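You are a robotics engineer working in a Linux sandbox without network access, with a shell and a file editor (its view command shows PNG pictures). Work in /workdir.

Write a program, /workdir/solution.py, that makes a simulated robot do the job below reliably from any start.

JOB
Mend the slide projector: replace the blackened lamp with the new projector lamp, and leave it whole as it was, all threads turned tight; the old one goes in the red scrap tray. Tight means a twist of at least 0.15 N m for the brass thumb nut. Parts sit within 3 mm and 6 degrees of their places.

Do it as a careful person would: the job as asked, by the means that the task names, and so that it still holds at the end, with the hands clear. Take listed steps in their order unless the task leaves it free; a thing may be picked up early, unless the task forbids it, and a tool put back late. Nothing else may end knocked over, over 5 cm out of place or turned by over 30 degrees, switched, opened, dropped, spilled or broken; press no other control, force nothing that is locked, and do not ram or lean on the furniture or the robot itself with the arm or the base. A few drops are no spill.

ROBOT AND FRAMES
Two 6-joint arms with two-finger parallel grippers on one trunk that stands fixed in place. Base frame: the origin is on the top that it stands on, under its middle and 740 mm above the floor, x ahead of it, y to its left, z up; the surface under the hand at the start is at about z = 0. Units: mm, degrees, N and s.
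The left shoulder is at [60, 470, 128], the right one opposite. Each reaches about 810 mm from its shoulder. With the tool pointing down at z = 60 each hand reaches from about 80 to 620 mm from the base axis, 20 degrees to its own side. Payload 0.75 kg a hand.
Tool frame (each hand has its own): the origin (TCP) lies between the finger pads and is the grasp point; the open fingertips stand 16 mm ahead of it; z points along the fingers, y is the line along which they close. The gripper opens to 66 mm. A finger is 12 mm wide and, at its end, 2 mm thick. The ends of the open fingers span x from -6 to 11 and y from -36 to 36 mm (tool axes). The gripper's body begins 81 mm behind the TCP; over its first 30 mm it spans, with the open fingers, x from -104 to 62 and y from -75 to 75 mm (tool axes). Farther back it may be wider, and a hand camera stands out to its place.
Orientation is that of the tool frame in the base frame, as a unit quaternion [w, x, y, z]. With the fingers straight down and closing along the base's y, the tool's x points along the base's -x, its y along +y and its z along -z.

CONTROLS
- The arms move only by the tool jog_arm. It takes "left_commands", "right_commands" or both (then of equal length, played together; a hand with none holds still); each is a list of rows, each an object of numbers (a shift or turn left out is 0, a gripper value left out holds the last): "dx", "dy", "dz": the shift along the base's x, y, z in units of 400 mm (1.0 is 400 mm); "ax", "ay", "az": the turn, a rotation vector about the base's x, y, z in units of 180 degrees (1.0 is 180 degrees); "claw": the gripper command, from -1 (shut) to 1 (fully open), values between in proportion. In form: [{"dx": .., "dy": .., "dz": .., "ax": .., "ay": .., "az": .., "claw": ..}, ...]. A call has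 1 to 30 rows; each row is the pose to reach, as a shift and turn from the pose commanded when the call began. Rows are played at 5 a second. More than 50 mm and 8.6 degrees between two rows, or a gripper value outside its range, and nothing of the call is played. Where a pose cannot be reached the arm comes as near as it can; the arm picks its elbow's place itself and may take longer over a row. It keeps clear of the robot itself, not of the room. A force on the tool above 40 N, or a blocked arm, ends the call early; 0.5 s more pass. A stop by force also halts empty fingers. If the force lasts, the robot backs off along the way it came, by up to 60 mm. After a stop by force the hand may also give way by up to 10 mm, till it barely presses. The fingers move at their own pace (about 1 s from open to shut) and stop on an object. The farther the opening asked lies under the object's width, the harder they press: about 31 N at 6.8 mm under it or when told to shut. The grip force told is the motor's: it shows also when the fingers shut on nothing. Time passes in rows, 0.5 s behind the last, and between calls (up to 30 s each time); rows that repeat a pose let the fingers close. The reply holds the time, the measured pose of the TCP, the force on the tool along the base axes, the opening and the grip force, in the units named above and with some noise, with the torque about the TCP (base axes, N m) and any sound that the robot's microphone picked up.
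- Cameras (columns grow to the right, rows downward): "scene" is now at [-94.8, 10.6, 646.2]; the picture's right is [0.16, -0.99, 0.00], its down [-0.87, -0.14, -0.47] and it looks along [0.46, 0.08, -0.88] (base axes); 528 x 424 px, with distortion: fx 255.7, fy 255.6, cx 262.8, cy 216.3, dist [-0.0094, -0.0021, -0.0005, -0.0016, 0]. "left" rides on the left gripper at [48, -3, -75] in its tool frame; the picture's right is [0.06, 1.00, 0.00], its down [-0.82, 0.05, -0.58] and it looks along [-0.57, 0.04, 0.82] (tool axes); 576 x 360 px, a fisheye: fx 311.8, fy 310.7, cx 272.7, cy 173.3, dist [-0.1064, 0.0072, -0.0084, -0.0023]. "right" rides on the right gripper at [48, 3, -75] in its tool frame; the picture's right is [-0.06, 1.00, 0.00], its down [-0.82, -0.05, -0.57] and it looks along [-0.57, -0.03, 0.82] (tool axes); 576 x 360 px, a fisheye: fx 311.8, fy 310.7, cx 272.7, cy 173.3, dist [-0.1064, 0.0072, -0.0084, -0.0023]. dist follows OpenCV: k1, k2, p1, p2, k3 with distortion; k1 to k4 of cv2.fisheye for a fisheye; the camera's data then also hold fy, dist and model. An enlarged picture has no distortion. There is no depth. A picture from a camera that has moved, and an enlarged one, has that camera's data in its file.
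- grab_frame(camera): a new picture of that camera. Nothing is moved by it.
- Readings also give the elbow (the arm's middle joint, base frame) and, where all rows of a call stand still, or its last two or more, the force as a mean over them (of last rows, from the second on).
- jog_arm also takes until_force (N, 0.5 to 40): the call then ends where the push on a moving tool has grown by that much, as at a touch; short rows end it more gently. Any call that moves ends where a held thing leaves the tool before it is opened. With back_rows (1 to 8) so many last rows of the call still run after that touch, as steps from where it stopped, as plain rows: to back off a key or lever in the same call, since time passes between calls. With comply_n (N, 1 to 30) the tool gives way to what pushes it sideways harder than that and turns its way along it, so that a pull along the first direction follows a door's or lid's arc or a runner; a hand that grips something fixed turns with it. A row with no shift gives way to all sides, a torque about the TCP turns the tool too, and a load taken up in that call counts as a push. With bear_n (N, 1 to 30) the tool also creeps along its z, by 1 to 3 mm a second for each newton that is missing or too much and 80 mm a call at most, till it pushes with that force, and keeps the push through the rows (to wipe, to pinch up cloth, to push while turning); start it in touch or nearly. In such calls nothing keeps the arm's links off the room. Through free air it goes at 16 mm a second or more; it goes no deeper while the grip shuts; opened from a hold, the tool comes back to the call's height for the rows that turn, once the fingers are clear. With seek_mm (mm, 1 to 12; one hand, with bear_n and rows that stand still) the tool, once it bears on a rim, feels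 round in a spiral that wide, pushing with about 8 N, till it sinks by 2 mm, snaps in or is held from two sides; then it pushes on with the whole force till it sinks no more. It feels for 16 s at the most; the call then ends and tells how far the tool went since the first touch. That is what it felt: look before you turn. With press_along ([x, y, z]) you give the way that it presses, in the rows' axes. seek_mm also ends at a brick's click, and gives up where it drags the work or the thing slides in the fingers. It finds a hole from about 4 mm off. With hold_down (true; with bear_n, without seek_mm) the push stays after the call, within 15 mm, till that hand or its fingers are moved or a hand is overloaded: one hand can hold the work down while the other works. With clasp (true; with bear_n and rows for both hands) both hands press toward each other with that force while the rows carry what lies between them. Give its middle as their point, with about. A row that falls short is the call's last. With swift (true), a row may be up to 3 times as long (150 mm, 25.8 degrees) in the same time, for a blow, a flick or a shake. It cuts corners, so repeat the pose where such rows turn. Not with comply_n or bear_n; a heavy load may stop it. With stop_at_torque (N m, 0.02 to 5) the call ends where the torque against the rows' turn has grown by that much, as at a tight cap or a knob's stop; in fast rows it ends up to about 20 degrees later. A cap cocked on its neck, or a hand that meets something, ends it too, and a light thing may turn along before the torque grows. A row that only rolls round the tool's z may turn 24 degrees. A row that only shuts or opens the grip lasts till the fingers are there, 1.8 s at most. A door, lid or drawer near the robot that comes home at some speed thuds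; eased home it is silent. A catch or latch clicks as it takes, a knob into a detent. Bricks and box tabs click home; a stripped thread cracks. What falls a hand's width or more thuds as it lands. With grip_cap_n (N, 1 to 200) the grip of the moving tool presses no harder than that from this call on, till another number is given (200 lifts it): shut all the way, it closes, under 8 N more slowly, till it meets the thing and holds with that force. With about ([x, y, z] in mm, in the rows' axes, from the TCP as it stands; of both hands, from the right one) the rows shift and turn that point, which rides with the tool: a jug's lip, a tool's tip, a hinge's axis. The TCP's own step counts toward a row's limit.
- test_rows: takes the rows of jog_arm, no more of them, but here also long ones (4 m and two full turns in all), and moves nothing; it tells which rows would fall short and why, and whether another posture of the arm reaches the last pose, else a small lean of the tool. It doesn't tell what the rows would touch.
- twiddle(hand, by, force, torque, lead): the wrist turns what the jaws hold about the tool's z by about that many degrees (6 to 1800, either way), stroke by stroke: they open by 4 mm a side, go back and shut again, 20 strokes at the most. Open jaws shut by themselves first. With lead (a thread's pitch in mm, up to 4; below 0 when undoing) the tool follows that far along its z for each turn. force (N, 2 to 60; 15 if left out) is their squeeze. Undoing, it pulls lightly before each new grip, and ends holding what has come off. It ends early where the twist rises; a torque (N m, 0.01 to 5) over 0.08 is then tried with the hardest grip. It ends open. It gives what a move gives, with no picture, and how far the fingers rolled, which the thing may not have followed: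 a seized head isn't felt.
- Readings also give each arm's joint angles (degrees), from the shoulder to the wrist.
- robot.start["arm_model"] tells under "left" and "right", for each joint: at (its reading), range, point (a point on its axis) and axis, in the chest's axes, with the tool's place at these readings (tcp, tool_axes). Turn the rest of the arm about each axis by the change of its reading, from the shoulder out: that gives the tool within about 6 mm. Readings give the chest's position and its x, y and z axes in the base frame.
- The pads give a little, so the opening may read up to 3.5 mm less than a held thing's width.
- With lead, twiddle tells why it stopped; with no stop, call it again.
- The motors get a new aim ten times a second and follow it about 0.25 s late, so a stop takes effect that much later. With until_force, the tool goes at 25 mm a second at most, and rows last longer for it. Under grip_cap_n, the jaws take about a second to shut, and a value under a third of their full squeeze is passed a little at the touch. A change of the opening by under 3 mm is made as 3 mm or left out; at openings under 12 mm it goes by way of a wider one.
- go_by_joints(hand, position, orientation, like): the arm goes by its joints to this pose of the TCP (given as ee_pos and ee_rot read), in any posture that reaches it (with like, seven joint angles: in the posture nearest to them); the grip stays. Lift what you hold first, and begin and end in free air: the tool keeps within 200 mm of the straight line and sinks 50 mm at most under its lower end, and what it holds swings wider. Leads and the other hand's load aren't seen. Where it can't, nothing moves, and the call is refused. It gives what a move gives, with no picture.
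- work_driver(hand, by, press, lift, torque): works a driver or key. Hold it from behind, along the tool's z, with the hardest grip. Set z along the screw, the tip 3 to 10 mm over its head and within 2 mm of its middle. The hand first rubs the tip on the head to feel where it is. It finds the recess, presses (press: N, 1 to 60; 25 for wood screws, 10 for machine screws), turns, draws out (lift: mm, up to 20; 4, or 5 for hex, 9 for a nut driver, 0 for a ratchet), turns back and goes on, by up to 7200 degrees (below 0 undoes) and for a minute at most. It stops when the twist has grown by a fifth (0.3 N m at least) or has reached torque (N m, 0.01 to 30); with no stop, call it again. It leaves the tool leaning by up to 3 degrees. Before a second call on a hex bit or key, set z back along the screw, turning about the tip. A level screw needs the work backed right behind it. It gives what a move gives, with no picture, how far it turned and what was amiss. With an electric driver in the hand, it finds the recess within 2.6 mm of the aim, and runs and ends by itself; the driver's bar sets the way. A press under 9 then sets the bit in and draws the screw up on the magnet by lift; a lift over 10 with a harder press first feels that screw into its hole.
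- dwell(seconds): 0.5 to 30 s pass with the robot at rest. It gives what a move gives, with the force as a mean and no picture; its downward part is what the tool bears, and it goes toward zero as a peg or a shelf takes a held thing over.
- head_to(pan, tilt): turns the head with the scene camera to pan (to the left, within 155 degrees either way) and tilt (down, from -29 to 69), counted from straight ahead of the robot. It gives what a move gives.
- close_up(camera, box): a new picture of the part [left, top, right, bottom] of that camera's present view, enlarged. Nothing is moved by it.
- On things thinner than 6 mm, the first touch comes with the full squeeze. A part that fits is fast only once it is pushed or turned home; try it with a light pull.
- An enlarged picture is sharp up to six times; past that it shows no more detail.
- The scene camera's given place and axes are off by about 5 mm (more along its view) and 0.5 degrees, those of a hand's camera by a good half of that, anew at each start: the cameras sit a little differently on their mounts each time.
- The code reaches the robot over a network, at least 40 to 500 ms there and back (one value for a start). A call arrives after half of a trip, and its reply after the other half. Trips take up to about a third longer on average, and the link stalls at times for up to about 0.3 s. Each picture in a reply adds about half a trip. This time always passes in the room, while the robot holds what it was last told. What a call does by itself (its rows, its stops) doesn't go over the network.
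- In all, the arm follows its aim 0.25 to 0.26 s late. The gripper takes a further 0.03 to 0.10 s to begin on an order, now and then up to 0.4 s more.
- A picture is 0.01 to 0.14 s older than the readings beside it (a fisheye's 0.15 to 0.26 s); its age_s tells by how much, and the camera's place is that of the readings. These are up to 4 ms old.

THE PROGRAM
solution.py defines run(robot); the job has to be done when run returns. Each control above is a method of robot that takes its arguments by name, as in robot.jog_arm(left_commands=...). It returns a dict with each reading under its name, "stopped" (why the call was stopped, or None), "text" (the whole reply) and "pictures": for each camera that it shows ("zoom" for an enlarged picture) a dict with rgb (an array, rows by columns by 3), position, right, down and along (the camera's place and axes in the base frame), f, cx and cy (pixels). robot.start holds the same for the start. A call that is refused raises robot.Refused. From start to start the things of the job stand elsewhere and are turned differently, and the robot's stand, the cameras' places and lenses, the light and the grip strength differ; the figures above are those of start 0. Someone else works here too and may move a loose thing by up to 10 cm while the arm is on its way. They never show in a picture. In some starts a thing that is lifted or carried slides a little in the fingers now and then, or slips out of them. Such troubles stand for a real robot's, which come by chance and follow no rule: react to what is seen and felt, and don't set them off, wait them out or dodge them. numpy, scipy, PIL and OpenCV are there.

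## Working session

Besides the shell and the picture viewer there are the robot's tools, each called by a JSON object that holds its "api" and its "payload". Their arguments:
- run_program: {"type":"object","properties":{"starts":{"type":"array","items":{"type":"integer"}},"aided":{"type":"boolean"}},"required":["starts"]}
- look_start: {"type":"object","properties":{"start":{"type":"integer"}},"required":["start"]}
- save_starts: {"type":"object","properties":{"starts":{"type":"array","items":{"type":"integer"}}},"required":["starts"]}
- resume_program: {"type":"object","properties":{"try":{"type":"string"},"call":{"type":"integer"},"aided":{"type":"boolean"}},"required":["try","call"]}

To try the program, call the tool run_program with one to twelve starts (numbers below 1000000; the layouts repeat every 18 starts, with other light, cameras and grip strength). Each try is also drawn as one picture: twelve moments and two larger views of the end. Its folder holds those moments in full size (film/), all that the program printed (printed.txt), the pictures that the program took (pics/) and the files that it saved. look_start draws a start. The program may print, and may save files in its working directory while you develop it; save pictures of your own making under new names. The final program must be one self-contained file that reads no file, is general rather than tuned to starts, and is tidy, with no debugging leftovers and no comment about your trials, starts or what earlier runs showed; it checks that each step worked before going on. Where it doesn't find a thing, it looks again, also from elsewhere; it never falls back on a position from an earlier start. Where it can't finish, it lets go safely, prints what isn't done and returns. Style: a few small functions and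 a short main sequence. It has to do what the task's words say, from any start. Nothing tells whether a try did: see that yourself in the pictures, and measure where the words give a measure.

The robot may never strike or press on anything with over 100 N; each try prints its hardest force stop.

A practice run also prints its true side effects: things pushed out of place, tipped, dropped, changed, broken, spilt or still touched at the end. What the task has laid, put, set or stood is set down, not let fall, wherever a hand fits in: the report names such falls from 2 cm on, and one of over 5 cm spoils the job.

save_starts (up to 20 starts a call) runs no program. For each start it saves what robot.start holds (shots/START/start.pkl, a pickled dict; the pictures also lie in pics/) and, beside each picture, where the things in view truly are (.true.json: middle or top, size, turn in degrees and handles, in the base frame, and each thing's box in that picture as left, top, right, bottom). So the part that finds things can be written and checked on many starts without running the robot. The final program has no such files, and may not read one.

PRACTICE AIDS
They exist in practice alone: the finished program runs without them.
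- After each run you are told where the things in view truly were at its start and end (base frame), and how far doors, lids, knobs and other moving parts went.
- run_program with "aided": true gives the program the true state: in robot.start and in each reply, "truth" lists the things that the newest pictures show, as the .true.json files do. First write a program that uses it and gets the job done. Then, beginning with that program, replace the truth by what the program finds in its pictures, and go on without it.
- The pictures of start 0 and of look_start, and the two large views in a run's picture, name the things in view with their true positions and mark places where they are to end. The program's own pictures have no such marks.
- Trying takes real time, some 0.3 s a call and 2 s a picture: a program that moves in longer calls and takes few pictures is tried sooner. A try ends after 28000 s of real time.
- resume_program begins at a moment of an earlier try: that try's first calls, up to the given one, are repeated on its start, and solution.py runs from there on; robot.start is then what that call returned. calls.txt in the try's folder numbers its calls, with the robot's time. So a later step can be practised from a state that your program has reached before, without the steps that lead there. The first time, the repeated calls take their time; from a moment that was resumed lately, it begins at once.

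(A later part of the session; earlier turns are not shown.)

View /workdir/pics/a.png

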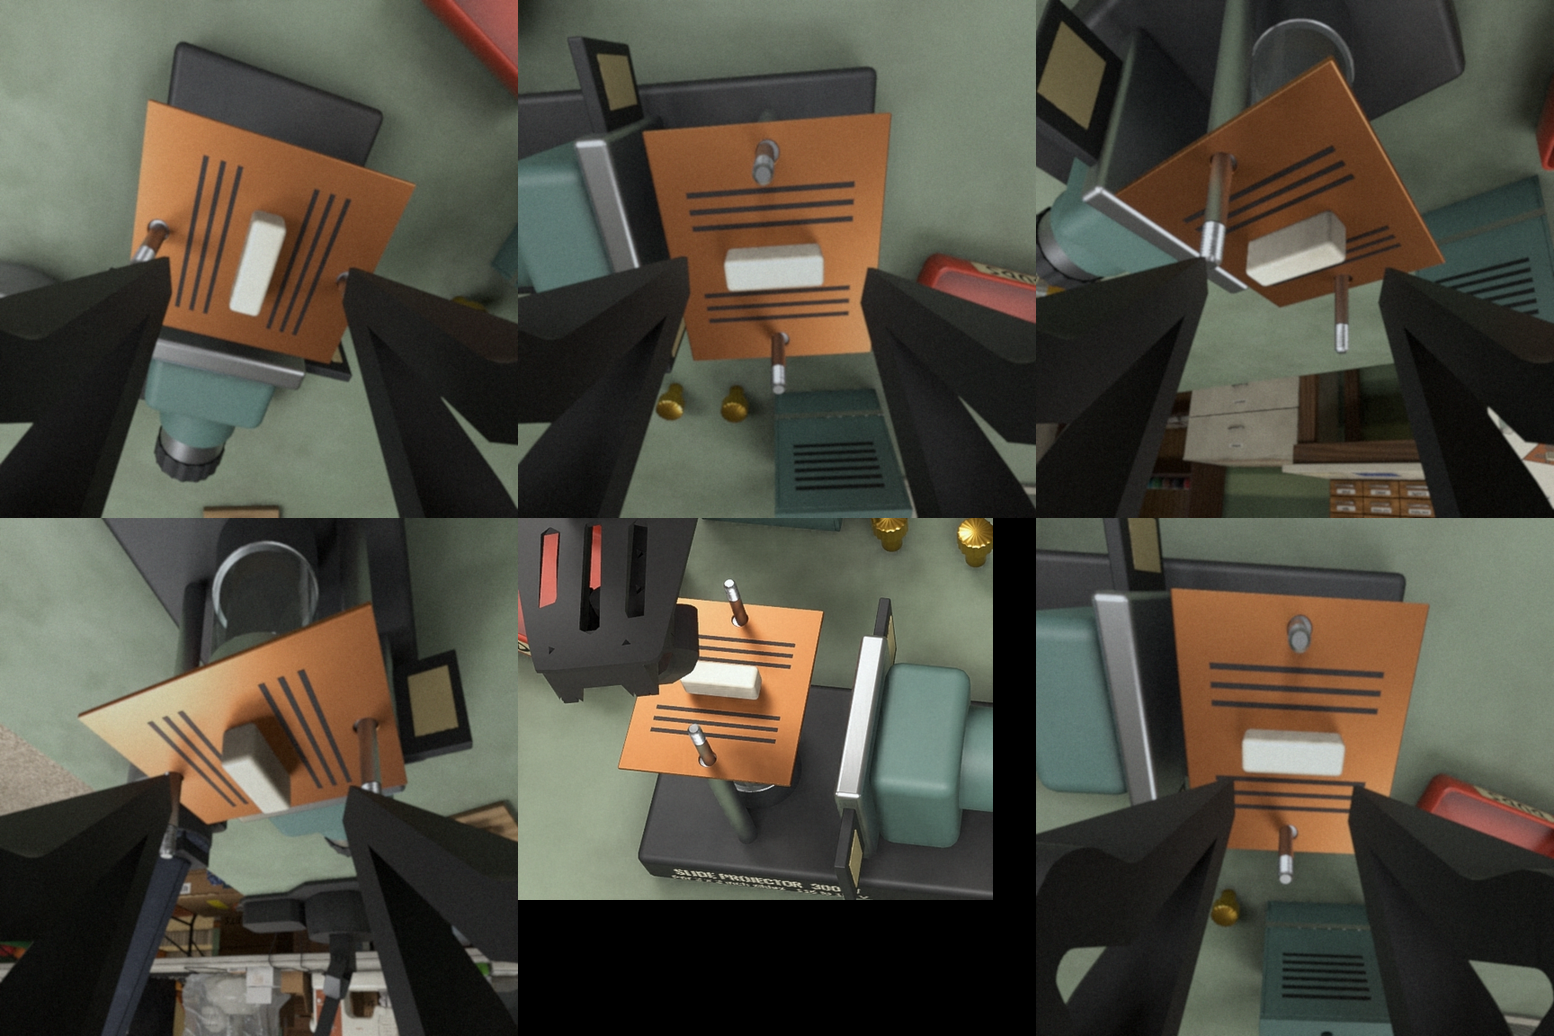

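```bash
cd /workdir && ls -la && wc -l src/*.py *.py && ls runs
```

```text
total 117404
drwxr-xr-x  7 agent agent     4096 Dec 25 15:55 .
drwxr-xr-x 22 root  root      4096 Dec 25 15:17 ..
-rw-r--r--  1 agent agent 60016965 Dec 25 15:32 ba0.pkl
-rw-r--r--  1 agent agent     1387 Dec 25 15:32 ba0.py
-rw-r--r--  1 agent agent      431 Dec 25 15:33 ba1.py
-rw-r--r--  1 agent agent 60036503 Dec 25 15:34 ba2.pkl
-rw-r--r--  1 agent agent      933 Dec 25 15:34 ba2.py
-rw-r--r--  1 agent agent     2136 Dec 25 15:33 batool.py
-rw-r--r--  1 agent agent     2090 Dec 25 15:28 dev.py
-rw-r--r--  1 agent agent     1392 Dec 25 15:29 e1.py
-rw-r--r--  1 agent agent     2024 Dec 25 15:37 e2.py
-rw-r--r--  1 agent agent      661 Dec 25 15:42 e3.py
-rw-r--r--  1 agent agent     1300 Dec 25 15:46 e4.py
-rw-r--r--  1 agent agent     1064 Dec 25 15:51 e5.py
-rw-r--r--  1 agent agent      410 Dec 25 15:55 e6.py
-rw-r--r--  1 agent agent     1094 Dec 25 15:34 err0.py
-rw-r--r--  1 agent agent     1627 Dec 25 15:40 err1.py
-rw-r--r--  1 agent agent     6221 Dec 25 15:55 exp_common.py
-rw-r--r--  1 agent agent      948 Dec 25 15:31 m0.py
-rwxr-xr-x  1 agent agent       77 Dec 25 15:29 mkexp.sh
-rw-r--r--  1 agent agent      245 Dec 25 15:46 mkres.py
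-rw-r--r--  1 agent agent      524 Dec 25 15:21 mont.py
drwxr-xr-x  2 agent agent     4096 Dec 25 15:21 pics
drwxr-xr-x 13 agent agent     4096 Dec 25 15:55 runs
drwxr-xr-x 20 agent agent     4096 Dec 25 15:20 shots
-rw-r--r--  1 agent agent    45931 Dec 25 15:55 solution.py
drwxr-xr-x  2 agent agent     4096 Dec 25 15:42 src
drwxr-xr-x  3 agent agent     4096 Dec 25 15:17 start0
  119 src/a_geom.py
  216 src/b_fit.py
   40 src/c_kin.py
   18 src/d_shapes.py
  184 src/e_arm.py
   28 ba0.py
   10 ba1.py
   13 ba2.py
   40 batool.py
   39 dev.py
   24 e1.py
   40 e2.py
   16 e3.py
   31 e4.py
   21 e5.py
   11 e6.py
   23 err0.py
   26 err1.py
  105 exp_common.py
   14 m0.py
    4 mkres.py
   11 mont.py
  696 solution.py
 1729 total
002_start0
003_start0
004_start0
004_start10
004_start14
005_start0
005_start10
006_start0
007_start0
008_start0
009_start0
```

```bash
cd /workdir && cat src/a_geom.py src/b_fit.py
```

```text
import numpy as np
import cv2
from scipy.linalg import block_diag
from scipy.spatial import ConvexHull
from scipy.spatial.transform import Rotation

UP = np.array([0., 0., 1.])


# ---------------------------------------------------------------- poses (4 x 4, mm and degrees)

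def pose(p=(0, 0, 0), R=None):
    T = np.eye(4)
    T[:3, 3] = p
    if R is not None:
        T[:3, :3] = R
    return T


def rot(v):
    return cv2.Rodrigues(np.radians(np.asarray(v, float)))[0]


def rotvec(R):
    return Rotation.from_matrix(R[:3, :3]).as_rotvec(degrees=True)


def flat(x, y, z=0., yaw=0.):
    return pose((x, y, z), rot((0, 0, yaw)))


def inv(T):
    return pose(-T[:3, :3].T @ T[:3, 3], T[:3, :3].T)


def apply(T, pts):
    return np.asarray(pts, float) @ T[:3, :3].T + T[:3, 3]


def nudge(v):
    return pose(v[:3], rot(v[3:]))


def gap(A, B):
    """Shift and turn, along the base axes, that take pose A to pose B."""
    return np.r_[B[:3, 3] - A[:3, 3], rotvec(B[:3, :3] @ A[:3, :3].T)]


def moved(T, v):
    return pose(T[:3, 3] + v[:3], rot(v[3:]) @ T[:3, :3])


def yaw_of(T):
    return np.degrees(np.arctan2(T[1, 0], T[0, 0]))


def wrap(a, period=360.):
    return (a + period / 2) % period - period / 2


def unit(v):
    v = np.asarray(v, float)
    return v / np.maximum(np.linalg.norm(v, axis=-1, keepdims=True), 1e-9)


def norm(v):
    return float(np.linalg.norm(v))


# ---------------------------------------------------------------- pictures

class View:
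    """A picture with its lens; T is the camera's pose as the robot reads it."""

    def __init__(self, pic):
        self.rgb = np.asarray(pic['rgb'])
        self.h, self.w = self.rgb.shape[:2]
        axes = np.column_stack([pic['right'], pic['down'], pic['along']])
        self.T = pose(pic['position'], Rotation.from_matrix(axes).as_matrix())
        self.f = np.array([pic['f'], pic.get('fy', pic['f'])])
        self.c = np.array([pic['cx'], pic['cy']])
        self.dist = pic.get('dist')
        self.fisheye = pic.get('model') == 'fisheye'

    def pixels(self, q):
        """Pixels of points given in the camera's frame."""
        q = np.asarray(q, float)
        k = self.dist
        if self.fisheye:
            r = np.maximum(np.hypot(q[..., 0], q[..., 1]), 1e-9)
            a = np.arctan2(r, q[..., 2])
            b = np.minimum(a, 1.15) ** 2
            xy = q[..., :2] * (a * (1 + b * (k[0] + b * (k[1] + b * (k[2] + b * k[3])))) / r)[..., None]
        else:
            xy = q[..., :2] / np.maximum(q[..., 2:], 1.)
            if k is not None:
                x, y = xy[..., 0], xy[..., 1]
                b = np.minimum(x * x + y * y, 3.)
                s = 1 + b * (k[0] + b * (k[1] + b * k[4]))
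                xy = np.stack([x * s + 2 * k[2] * x * y + k[3] * (b + 2 * x * x),
                               y * s + k[2] * (b + 2 * y * y) + 2 * k[3] * x * y], -1)
        return xy * self.f + self.c

    def rays(self, uv):
        """Unit rays, in the camera's frame, through these pixels."""
        want = (np.asarray(uv, float) - self.c) / self.f
        xy = want.copy()
        for _ in range(12):
            if self.fisheye:
                a = np.maximum(np.linalg.norm(xy, axis=-1, keepdims=True), 1e-9)
                q = np.concatenate([xy / a * np.sin(a), np.cos(a)], -1)
            else:
                q = unit(np.concatenate([xy, np.ones_like(xy[..., :1])], -1))
            xy = xy + want - (self.pixels(q * 1000) - self.c) / self.f
        return q

    def inside(self, uv, margin=0):
        return ((uv[..., 0] >= margin) & (uv[..., 0] <= self.w - 1 - margin) &
                (uv[..., 1] >= margin) & (uv[..., 1] <= self.h - 1 - margin))


# ---------------------------------------------------------------- shapes, and fitting them to pictures

class Solid:
    """A convex piece. Its sharp edges always show, its blunt ones only as an outline."""

    def __init__(self, pts, colour=None, sharp=40., hides=True, shows=True):
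        self.pts = np.asarray(pts, float)
        self.colour, self.hides, self.shows = colour, hides, shows
        hull = ConvexHull(self.pts)
        self.planes = np.unique(hull.equations.round(5) + (0, 0, 0, 0.1), axis=0)
        face, corner = np.nonzero(hull.neighbors > np.arange(len(hull.neighbors))[:, None])
        sides = np.stack([hull.equations[face, :3], hull.equations[hull.neighbors[face, corner], :3]], 1)
        ends = np.stack([hull.simplices[face, (corner + 1) % 3], hull.simplices[face, (corner + 2) % 3]], 1)
        bend = (sides[:, 0] * sides[:, 1]).sum(1)
        real = bend < 0.99999
        self.ends, self.sides = ends[real], sides[real]
        self.sharp = bend[real] < np.cos(np.radians(sharp))
        self.centre = (self.pts.max(0) + self.pts.min(0)) / 2
        self.radius = np.linalg.norm(self.pts - self.centre, axis=1).max()

    def edges(self, eye):
        facing = np.einsum('nsk,nk->ns', self.sides, eye - self.pts[self.ends[:, 0]]) > 0
        return self.ends[(facing[:, 0] != facing[:, 1]) | (self.sharp & facing[:, 0])]

    def span(self, eye, rays):
        """Where the rays enter and leave the piece, in units of their length."""
        slope = rays @ self.planes[:, :3].T
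        with np.errstate(divide='ignore', invalid='ignore'):
            t = -(self.planes[:, :3] @ eye + self.planes[:, 3]) / np.where(slope == 0, 1e-12, slope)
        return np.where(slope < 0, t, -1e9).max(1), np.where(slope >= 0, t, 1e9).min(1)


class Mark:
    """A line on a surface that faces along `normal`: a hole's rim, a slot, a seam."""
    hides, shows, colour = False, True, None

    def __init__(self, pts, normal, closed=True):
        self.pts, self.normal = np.asarray(pts, float), np.asarray(normal, float)
        i = np.arange(len(self.pts) - (not closed))
        self.ends = np.stack([i, (i + 1) % len(self.pts)], 1)

    def edges(self, eye):
        return self.ends[unit(eye - self.pts[self.ends[:, 0]]) @ self.normal > 0.08]


def box(x, y, z, round_=0., **kw):
    corners = np.array([(a, b, c) for a in x for b in y for c in z], float)
    if not round_:
        return Solid(corners, **kw)
    out = np.sign(corners - corners.mean(0))
    ball = unit([(i, j, 3 - i - j) for i in range(4) for j in range(4 - i)])
    return Solid(((corners - round_ * out)[:, None] + round_ * out[:, None] * ball).reshape(-1, 3), **kw)


def ring(r, h, at=(0, 0), axis='z', n=32):
    a = np.arange(n) * 2 * np.pi / n
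    u, v, w = at[0] + r * np.cos(a), at[1] + r * np.sin(a), np.full(n, float(h))
    return np.column_stack({'z': (u, v, w), 'x': (w, u, v), 'y': (u, w, v)}[axis])


def lathe(profile, at=(0, 0), axis='z', n=32, **kw):
    return Solid(np.vstack([ring(r, h, at, axis, n) for r, h in profile]), **kw)


def hidden(things, q, slack=0.8):
    """Which of the points q lie behind a piece of things = [(pieces, pose)], all in the camera's frame."""
    out = np.zeros(len(q), bool)
    far = np.linalg.norm(q, axis=1)
    for pieces, T in things:
        eye, rays = inv(T)[:3, 3], (q / far[:, None]) @ T[:3, :3]
        for s in pieces:
            if s.hides:
                to = s.centre - eye
                near = np.nonzero(~out & (to @ to - (rays @ to) ** 2 < s.radius ** 2))[0]
                if len(near):
                    enter, leave = s.span(eye, rays[near])
                    out[near[(np.minimum(leave, far[near]) - np.maximum(enter, 0) > slack)]] = True
    return out


def outline(view, things, used, step):
    """Points about `step` pixels apart on the visible edges of the used things.

    Rows: thing, piece, first corner, second corner, way between them, point (3), way ahead (3)."""
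    rows = []
    for k in used:
        pieces, T = things[k]
        eye = inv(T)[:3, 3]
        for j, s in enumerate(pieces):
            ends = s.edges(eye) if s.shows else ()
            if not len(ends):
                continue
            a, b = s.pts[ends[:, 0]], s.pts[ends[:, 1]]
            qa, qb = apply(T, a), apply(T, b)
            size = np.linalg.norm(view.pixels(qa) - view.pixels(qb), axis=1)
            size = np.where((qa[:, 2] > 8) & (qb[:, 2] > 8), np.minimum(size, 2000), 0)
            total = np.cumsum(size)
            at = np.arange(step / 2, total[-1], step)
            e = np.searchsorted(total, at)
            t = (1 - (total[e] - at) / size[e])[:, None]
            rows.append(np.column_stack([np.full(len(e), k), np.full(len(e), j), ends[e], t,
                                         a[e] + t * (b[e] - a[e]), unit(b[e] - a[e])]))
    rows = np.vstack(rows) if rows else np.zeros((0, 11))
    q = placed(rows, [T for _, T in things])
    keep = view.inside(view.pixels(q), 3) & (q[:, 2] > 0.42 * np.linalg.norm(q, axis=1))
    rows, q = rows[keep], q[keep]
    return rows[~hidden(things, q)]


def placed(rows, poses, ahead=0.):
    T = np.asarray(poses)[rows[:, 0].astype(int)]
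    return np.einsum('nij,nj->ni', T[:, :3, :3], rows[:, 5:8] + ahead * rows[:, 8:11]) + T[:, :3, 3]


def tones(view):
    """The picture in tones that make edges in shade and in light about equally strong."""
    if not hasattr(view, 'tones'):
        rgb = cv2.GaussianBlur(view.rgb.astype(np.float32), (0, 0), 0.8)
        t = np.log(rgb + 0.25 * np.median(rgb) + 4)
        grey = t.mean(2, keepdims=True)
        view.tones = np.ascontiguousarray(grey + 1.6 * (t - grey))
    return view.tones


def across(view, rows, poses, reach):
    """Pixels and normals of outline points, and the strength of edges up to `reach` pixels to both sides."""
    uv = view.pixels(placed(rows, poses))
    along = unit(view.pixels(placed(rows, poses, 0.2)) - uv)
    normal = along[:, ::-1] * (1, -1)
    s = np.arange(-reach - 2, reach + 3)
    total = 0
    for side in (-2, -1, 0, 1, 2):
        at = (uv + side * along)[:, None] + s[None, :, None] * normal[:, None]
        total = total + cv2.remap(tones(view), at.astype(np.float32), None, cv2.INTER_LINEAR,
                                  borderMode=cv2.BORDER_REPLICATE) / 5
    return uv, normal, np.linalg.norm(total[:, 2:] - total[:, :-2], axis=2) / 2


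EDGE = 0.022        # strength from which a change of tone counts as an edge


def match(view, rows, poses, spread):
    """For each outline point the likeliest edge: its pixel, the normal and a weight."""
    reach = int(2.5 * spread + 2)
    uv, normal, g = across(view, rows, poses, reach)
    mid = g[:, 1:-1]
    s = np.arange(-reach, reach + 1)
    clear = mid ** 2 / (mid ** 2 + (2 * EDGE) ** 2)
    score = np.where((mid >= g[:, :-2]) & (mid > g[:, 2:]) & (mid > EDGE / 2), clear, 0) * np.exp(-0.5 * (s / spread) ** 2)
    best, i = score.argmax(1), np.arange(len(uv))
    lo, top, hi = g[i, best], g[i, best + 1], g[i, best + 2]
    off = s[best] + np.clip(0.5 * (hi - lo) / np.maximum(2 * top - lo - hi, 1e-9), -0.5, 0.5)
    return uv + off[:, None] * normal, normal, np.where(score[i, best] > 0, clear[i, best], 0)


class Fit:
    """Moves the things in one or more views till their edges lie on the pictures' edges.

    scenes(x) gives for each view its things as [(pieces, pose in the camera's frame)]; x is drawn
    toward 0 with the given spread; `used` tells which things count, the others only hide."""

    def __init__(self, views, scenes, spread, used, x=None, steps=(8, 5, 3, 2, 1.5, 1.5), gap_px=5):
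        spread = np.asarray(spread, float)
        prior = np.diag(spread ** -2.) if spread.ndim == 1 else np.linalg.inv(spread)
        self.views, self.scenes = views, scenes
        self.x = np.zeros(len(prior)) if x is None else np.array(x, float)
        self.info = np.zeros_like(prior)
        for px in steps:
            self.rows = [outline(v, s, used, gap_px * (2 if px > 3 else 1)) for v, s in zip(views, scenes(self.x))]
            if sum(map(len, self.rows)) < 6:
                self.off = self.weight = self.thing = np.zeros(0)
                break
            self.found = [match(v, r, [T for _, T in s], px) if len(r) else (np.zeros((0, 2)),) * 2 + (np.zeros(0),)
                          for v, r, s in zip(views, self.rows, scenes(self.x))]
            self.weight = np.concatenate([f[2] for f in self.found])
            self.thing = np.concatenate([r[:, 0] for r in self.rows])
            start, off = self.x, self.misses(self.x)
            J = np.column_stack([(self.misses(start + d) - off) / 0.01 for d in 0.01 * np.eye(len(start))])
            for _ in range(4):
                self.off = off + J @ (self.x - start)
                w = self.weight / (1 + (self.off / (0.5 * px)) ** 2) / (4 * max(px / 1.5, 1))
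                self.info = J.T @ (J * w[:, None])
                self.x = self.x - np.linalg.solve(self.info + prior, J.T @ (w * self.off) + prior @ self.x)
        self.cov = np.linalg.inv(self.info + prior)

    def misses(self, x):
        return np.concatenate([((v.pixels(placed(r, [T for _, T in s])) - f[0]) * f[1]).sum(1)
                               for v, r, s, f in zip(self.views, self.rows, self.scenes(x), self.found)])

    def share(self, thing=None, px=1.2):
        """The part of the outline (of that thing) that lies on an edge."""
        of = self.thing == thing if thing is not None else self.thing >= 0
        return float(np.mean((np.abs(self.off[of]) < px) & (self.weight[of] > 0.15))) if of.sum() >= 6 else 0.


def shifts(view, things, used, reach, most=4):
    """The turns of the camera (about its own x and y) that best slide the outline onto edges."""
    rows = outline(view, things, used, 8)
    if len(rows) < 6:
        return [np.zeros(3)]
    uv, normal, _ = across(view, rows, [T for _, T in things], 1)
    gx, gy = (cv2.Sobel(tones(view), cv2.CV_32F, i, 1 - i) / 8 for i in (1, 0))
    way = np.round(np.arctan2(normal[:, 1], normal[:, 0]) / np.pi * 8).astype(int) % 8
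    score = np.zeros((2 * reach + 1,) * 2, np.float32)
    for k in set(way):
        c, s = np.cos(k * np.pi / 8), np.sin(k * np.pi / 8)
        g = np.maximum(((c * gx + s * gy) ** 2 - 3 * (c * gy - s * gx) ** 2).sum(2), 0).astype(np.float32)
        g = np.pad(cv2.GaussianBlur(cv2.dilate(g / (g + 4 * EDGE ** 2), np.ones((3, 3))), (0, 0), 2.5), reach)
        for u, v in uv[way == k].round().astype(int):
            score += g[v:v + 2 * reach + 1, u:u + 2 * reach + 1]
    v, u = np.nonzero(score >= cv2.dilate(score, np.ones((11, 11))))
    best = np.argsort(-score[v, u])[:most]
    a, b = view.rays(uv.mean(0) + np.column_stack([u[best], v[best]]) - reach), view.rays(uv.mean(0))
    return list(np.degrees(np.cross(a, b)))
```

```bash
cd /workdir && cat src/c_kin.py src/d_shapes.py src/e_arm.py
```

```text
# ---------------------------------------------------------------- the arms' geometry

class Chain:
    """An arm's six joints, from the model that the robot gives."""

    def __init__(self, start, side):
        m = start['arm_model'][side]
        self.real = [0, 1, 3, 4, 5, 6]
        chest = np.array([0., 0., round(start['chest position'][2])])
        self.at, self.range = np.array(m['at'])[self.real], np.array(m['range'])[self.real]
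        self.point, self.axis = np.array(m['point'])[self.real] + chest, unit(np.array(m['axis'])[self.real])
        self.tool = pose(m['tcp'] + chest, Rotation.from_matrix(np.array(m['tool_axes']).T).as_matrix())
        self.shoulder = self.point[1]

    def walk(self, q):
        """The tool's pose, and each joint's point and axis, at joint angles q."""
        T, points, axes = np.eye(4), [], []
        for p, a, R in zip(self.point, self.axis, map(rot, self.axis * (q - self.at)[:, None])):
            points.append(T[:3, :3] @ p + T[:3, 3])
            axes.append(T[:3, :3] @ a)
            T = T @ pose(p - R @ p, R)
        return T @ self.tool, np.array(points), np.array(axes)

    def jacobian(self, q):
        T, points, axes = self.walk(q)
        return T, np.vstack([np.radians(np.cross(axes, T[:3, 3] - points)).T, axes.T])

    def solve(self, goal, q):
        """Joint angles for this pose, from q on; None where the joints don't get there."""
        scale = np.array([1, 1, 1, 4, 4, 4.])
        for _ in range(60):
            T, J = self.jacobian(q)
            miss, J = gap(T, goal) * scale, J * scale[:, None]
            if norm(miss) < 0.02:
                return q
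            step = np.linalg.solve(J.T @ J + 0.01 * np.eye(6), J.T @ miss)
            q = np.clip(q + step * min(1, 20 / np.abs(step).max()), self.range[:, 0], self.range[:, 1])
        return None


# ---------------------------------------------------------------- the things
# The projector's frame has its origin on the table under the lamp, with x toward the lens.
# Each part's own frame has its origin in the middle of its underside.

BODY = [box((-58.8, 190.8), (-58.8, 58.8), (0, 34), 4), box((59, 72), (-45, 45), (30, 125), 2.5),
        box((72, 116), (-36, 36), (26, 120), 7.7), box((62.2, 68), (-74.8, 74.8), (64, 111.7)),
        lathe([(27, 110), (27, 146.2)], (0, 84), 'x'), lathe([(24, 140), (24, 168)], (0, 84), 'x'),
        lathe([(25, 167), (25, 186)], (0, 84), 'x')]
HOOD = [box((-47, 47), (-53, 53), (0, 128)), box((-28, 28), (-12, 12), (127, 145.3), 3)]
NUT = [lathe([(11.7, 19.5), (11.7, 31)]), lathe([(6.5, 0), (6.5, 19.6)])]


def fingers(width):
    return [Solid([(x, side * (width / 2 + y), z) for x, y, z in
                   [(-8, -2, 18), (8, -2, 18), (-8, 4, 18), (8, 4, 18), (-24, -2, -50), (24, -2, -50), (-24, 30, -40), (24, 30, -40)]],
                  shows=False) for side in (-1, 1)]


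# ---------------------------------------------------------------- what is believed, and the arms

class Trouble(Exception):
    """A step did not work."""


class Belief:
    """A Gaussian over named groups of numbers, improved by measurements."""

    def __init__(self, **spreads):
        ends = np.cumsum([len(s) for s in spreads.values()])
        self.part = {k: np.arange(e - len(s), e) for (k, s), e in zip(spreads.items(), ends)}
        self.x, self.cov = np.zeros(ends[-1]), np.diag(np.concatenate(list(spreads.values())) ** 2.)

    def __getitem__(self, name):
        return self.x[self.part[name]]

    def slopes(self, names, f, x):
        at = lambda y: f(*[y[self.part[n]] for n in names])
        value = at(x)
        J = np.zeros((len(value), len(x)))
        for i in np.concatenate([self.part[n] for n in names]):
            J[:, i] = (at(x + 0.01 * (np.arange(len(x)) == i)) - value) / 0.01
        return value, J

    def learn(self, sightings):
        """Each sighting is (names, f, covariance), where f(the named groups) should be zero."""
        x = self.x
        noise = block_diag(*[s[2] for s in sightings])
        for _ in range(3):
            parts = [self.slopes(names, f, x) for names, f, _ in sightings]
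            miss, J = np.concatenate([p[0] for p in parts]), np.vstack([p[1] for p in parts])
            gain = np.linalg.solve(J @ self.cov @ J.T + noise, J @ self.cov).T
            x = self.x - gain @ (miss + J @ (self.x - x))
        self.x, self.cov = x, self.cov - gain @ J @ self.cov
        self.cov = (self.cov + self.cov.T) / 2

    def loosen(self, name, spread):
        self.cov[self.part[name], self.part[name]] += np.asarray(spread, float) ** 2


# Joint zeros, joint scales, sag, sag under a load, the arm's foot, the camera's mount.
ARM_SPREAD = np.r_[1.5, 1.5, 1.5, 3, 3, 3, [0.4] * 6, [0.5] * 6, [0.3] * 6, [2] * 3, [0.3] * 3, [3] * 3, [0.25] * 3]


class Arm:
    """One arm. Poses given to it and told by it are true ones: readings corrected by the belief."""

    def __init__(self, robot, side, belief):
        self.robot, self.side, self.belief = robot, side, belief
        self.chain = Chain(robot.start, side)
        self.play = np.array([0.3, 0.5, 0.55, 0.2, 0.2, 0.35])      # how far friction keeps each joint behind
        self.sag, self.slid = np.zeros(6), np.zeros(6)
        self.load, self.held, self.grip, self.mount = 0., None, None, None
        self.take_in(robot.start)
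        self.aim = self.read

    def take_in(self, reply):
        self.reply, s = reply, self.side
        w, x, y, z = reply[s + '_ee_rot']
        self.width, self.force = reply[s + '_gripper_width'], np.array(reply[s + '_force'])
        self.q = np.array(reply[s + '_joint angles'])[self.chain.real]
        self.set_reading(pose(reply[s + '_ee_pos'], Rotation.from_quat([x, y, z, w]).as_matrix()))

    def set_reading(self, T):
        at, J = self.chain.jacobian(self.q)
        self.read, self.q = T, self.q + np.linalg.solve(J.T @ J + 0.1 * np.eye(6), J.T @ gap(at, T))

    def true(self, q, x=None, load=None):
        """The tool's true pose at the read joint angles q."""
        x = self.belief[self.side] if x is None else x
        lever = self.chain.jacobian(q)[1][2] / np.radians(300)
        bend = x[12:18] + x[18:24] * (self.load if load is None else load)
        q = q + x[:6] + x[6:12] * np.sin(np.radians(q - (60, 0, 90, 0, 90, 0))) + bend * lever
        return nudge(x[24:30]) @ self.chain.walk(q)[0]

    def now(self):
        return self.true(self.q)

    def camera(self, x=None):
        """The camera's true pose in the tool's frame."""
        return self.mount @ nudge((self.belief[self.side] if x is None else x)[30:])

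    def joints_for(self, goal, near=None):
        """Joint angles to be read when the tool truly is at goal, or None."""
        q = self.q if near is None else near
        for _ in range(3):
            q = self.chain.solve(moved(self.chain.walk(q)[0], gap(self.true(q), goal)), q)
            if q is None:
                return None
        return q

    def call(self, name, **arguments):
        self.take_in(getattr(self.robot, name)(**arguments))
        return self.reply

    def aimed(self):
        """The joint angles of the commanded pose."""
        at, J = self.chain.jacobian(self.q)
        q = self.q + np.linalg.solve(J.T @ J + 0.1 * np.eye(6), J.T @ gap(at, self.aim))
        return q

    def rows(self, steps, widths=None, **options):
        """Play shifts and turns of the commanded pose. Returns why the call stopped early, or None."""
        steps = np.asarray(steps, float)
        rows = [dict(zip(('dx', 'dy', 'dz', 'ax', 'ay', 'az'), map(float, np.r_[s[:3] / 400, s[3:] / 180]))) for s in steps]
        for i, width in (widths or {}).items():
            rows[i]['claw'] = float(np.clip(width / 33 - 1, -1, 1))
        stopped = self.call('jog_arm', **{self.side + '_commands': rows}, **options)['stopped']
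        self.aim = self.chain.walk(self.q + self.sag)[0] if stopped else moved(self.aim, steps[-1])
        return stopped

    def go(self, goal, pace=30., **options):
        """Straight to goal, `pace` mm a row, allowing for the joints' friction. Returns why it stopped early."""
        start, end = self.q, self.joints_for(goal)
        if end is None:
            raise Trouble('the %s arm does not reach' % self.side)
        moves, sign = np.abs(end - start) > 0.06, np.sign(end - start)
        lead = np.where(moves, self.sag + sign * self.play, self.aimed() - start)
        first, last = self.chain.walk(start + lead)[0], self.chain.walk(end + lead)[0]
        way = gap(first, last)
        n = int(min(30, max(1, np.ceil(norm(way[:3]) / pace), np.ceil(norm(way[3:]) / 6))))
        stopped = self.rows([gap(self.aim, moved(first, way * (i + 1) / n)) for i in range(n)], **options)
        self.slid = np.where(np.abs(self.q - start) > 0.25, sign, 0)
        return stopped

    def adapt(self):
        """After a move through free air: learn how far the joints that slid trail their aim."""
        miss = np.where(self.slid != 0, self.aimed() - self.q - self.sag - self.slid * self.play, 0)
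        self.sag += 0.3 * miss
        self.play = np.clip(self.play + 0.15 * miss * self.slid, 0.08, 1.0)

    def settle(self, goal, within=0.6, tries=5, point=(0, 0, 0)):
        """Go on correcting till that point of the tool is within so many mm of its place."""
        for _ in range(tries):
            if norm((apply(self.now(), point) - apply(goal, point)) * (1, 1, 0.4)) < within:
                break
            self.go(goal)
            self.adapt()

    def swing(self, end):
        """To these joint angles, all joints moving evenly."""
        self.slid = np.where(np.abs(end - self.q) > 1, np.sign(end - self.q), 0)
        end = end + self.sag + self.slid * self.play
        aim = self.chain.walk(end)[0]
        x, y, z, w = Rotation.from_matrix(aim[:3, :3]).as_quat()
        stopped = self.call('go_by_joints', hand=self.side, position=aim[:3, 3].tolist(), orientation=[w, x, y, z],
                            like=np.insert(end, 2, 0).tolist())['stopped']
        if stopped:
            raise Trouble('the %s arm met something on its way' % self.side)
        self.aim = aim
        self.adapt()

    def roll(self, by, rise=0.):
        """Rows that turn the wrist about the tool's z and draw back along it."""
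        n, z = int(np.ceil(abs(by) / 23)), self.aim[:3, 2]
        return [np.r_[-z * rise, z * by] * (i + 1) / n for i in range(n)]

    def posture(self, goal):
        """The plain posture (elbow up, wrist not flipped) for goal, or None."""
        out = goal[:3, 3] - 200 * goal[:3, 2] - self.chain.shoulder
        q = np.array([np.degrees(np.arctan2(out[1], out[0])) * self.chain.axis[0, 2], 0, 90, 0, 90, 0.])
        T, _, axes = self.chain.walk(q)
        q[5] = np.clip(wrap(rotvec(goal[:3, :3] @ T[:3, :3].T) @ axes[5]), -165, 165)
        q = self.joints_for(goal, q)
        return q if q is not None and abs(q[3]) < 100 and q[2] > 14 else None

    def jaws(self, width, **options):
        self.rows([np.zeros(6)], {0: width}, **options)

    def picture(self, centre=None, half=None):
        """An enlarged picture round a point of the tool's frame; half is its half width in degrees."""
        lens = View(self.robot.start['pictures'][self.side])
        if self.mount is None:
            self.call('dwell', seconds=0.5)
            self.mount = inv(self.read) @ View(self.robot.grab_frame(camera=self.side)['pictures'][self.side]).T
        uv = lens.pixels(apply(inv(self.camera()), centre))
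        r = np.radians(half) * lens.f[0]
        frame = np.clip(np.r_[uv - r, uv + r], 0, (lens.w, lens.h) * 2)
        view = View(self.robot.close_up(camera=self.side, box=[float(b) for b in frame])['pictures']['zoom'])
        self.set_reading(view.T @ inv(self.mount))
        return view
```

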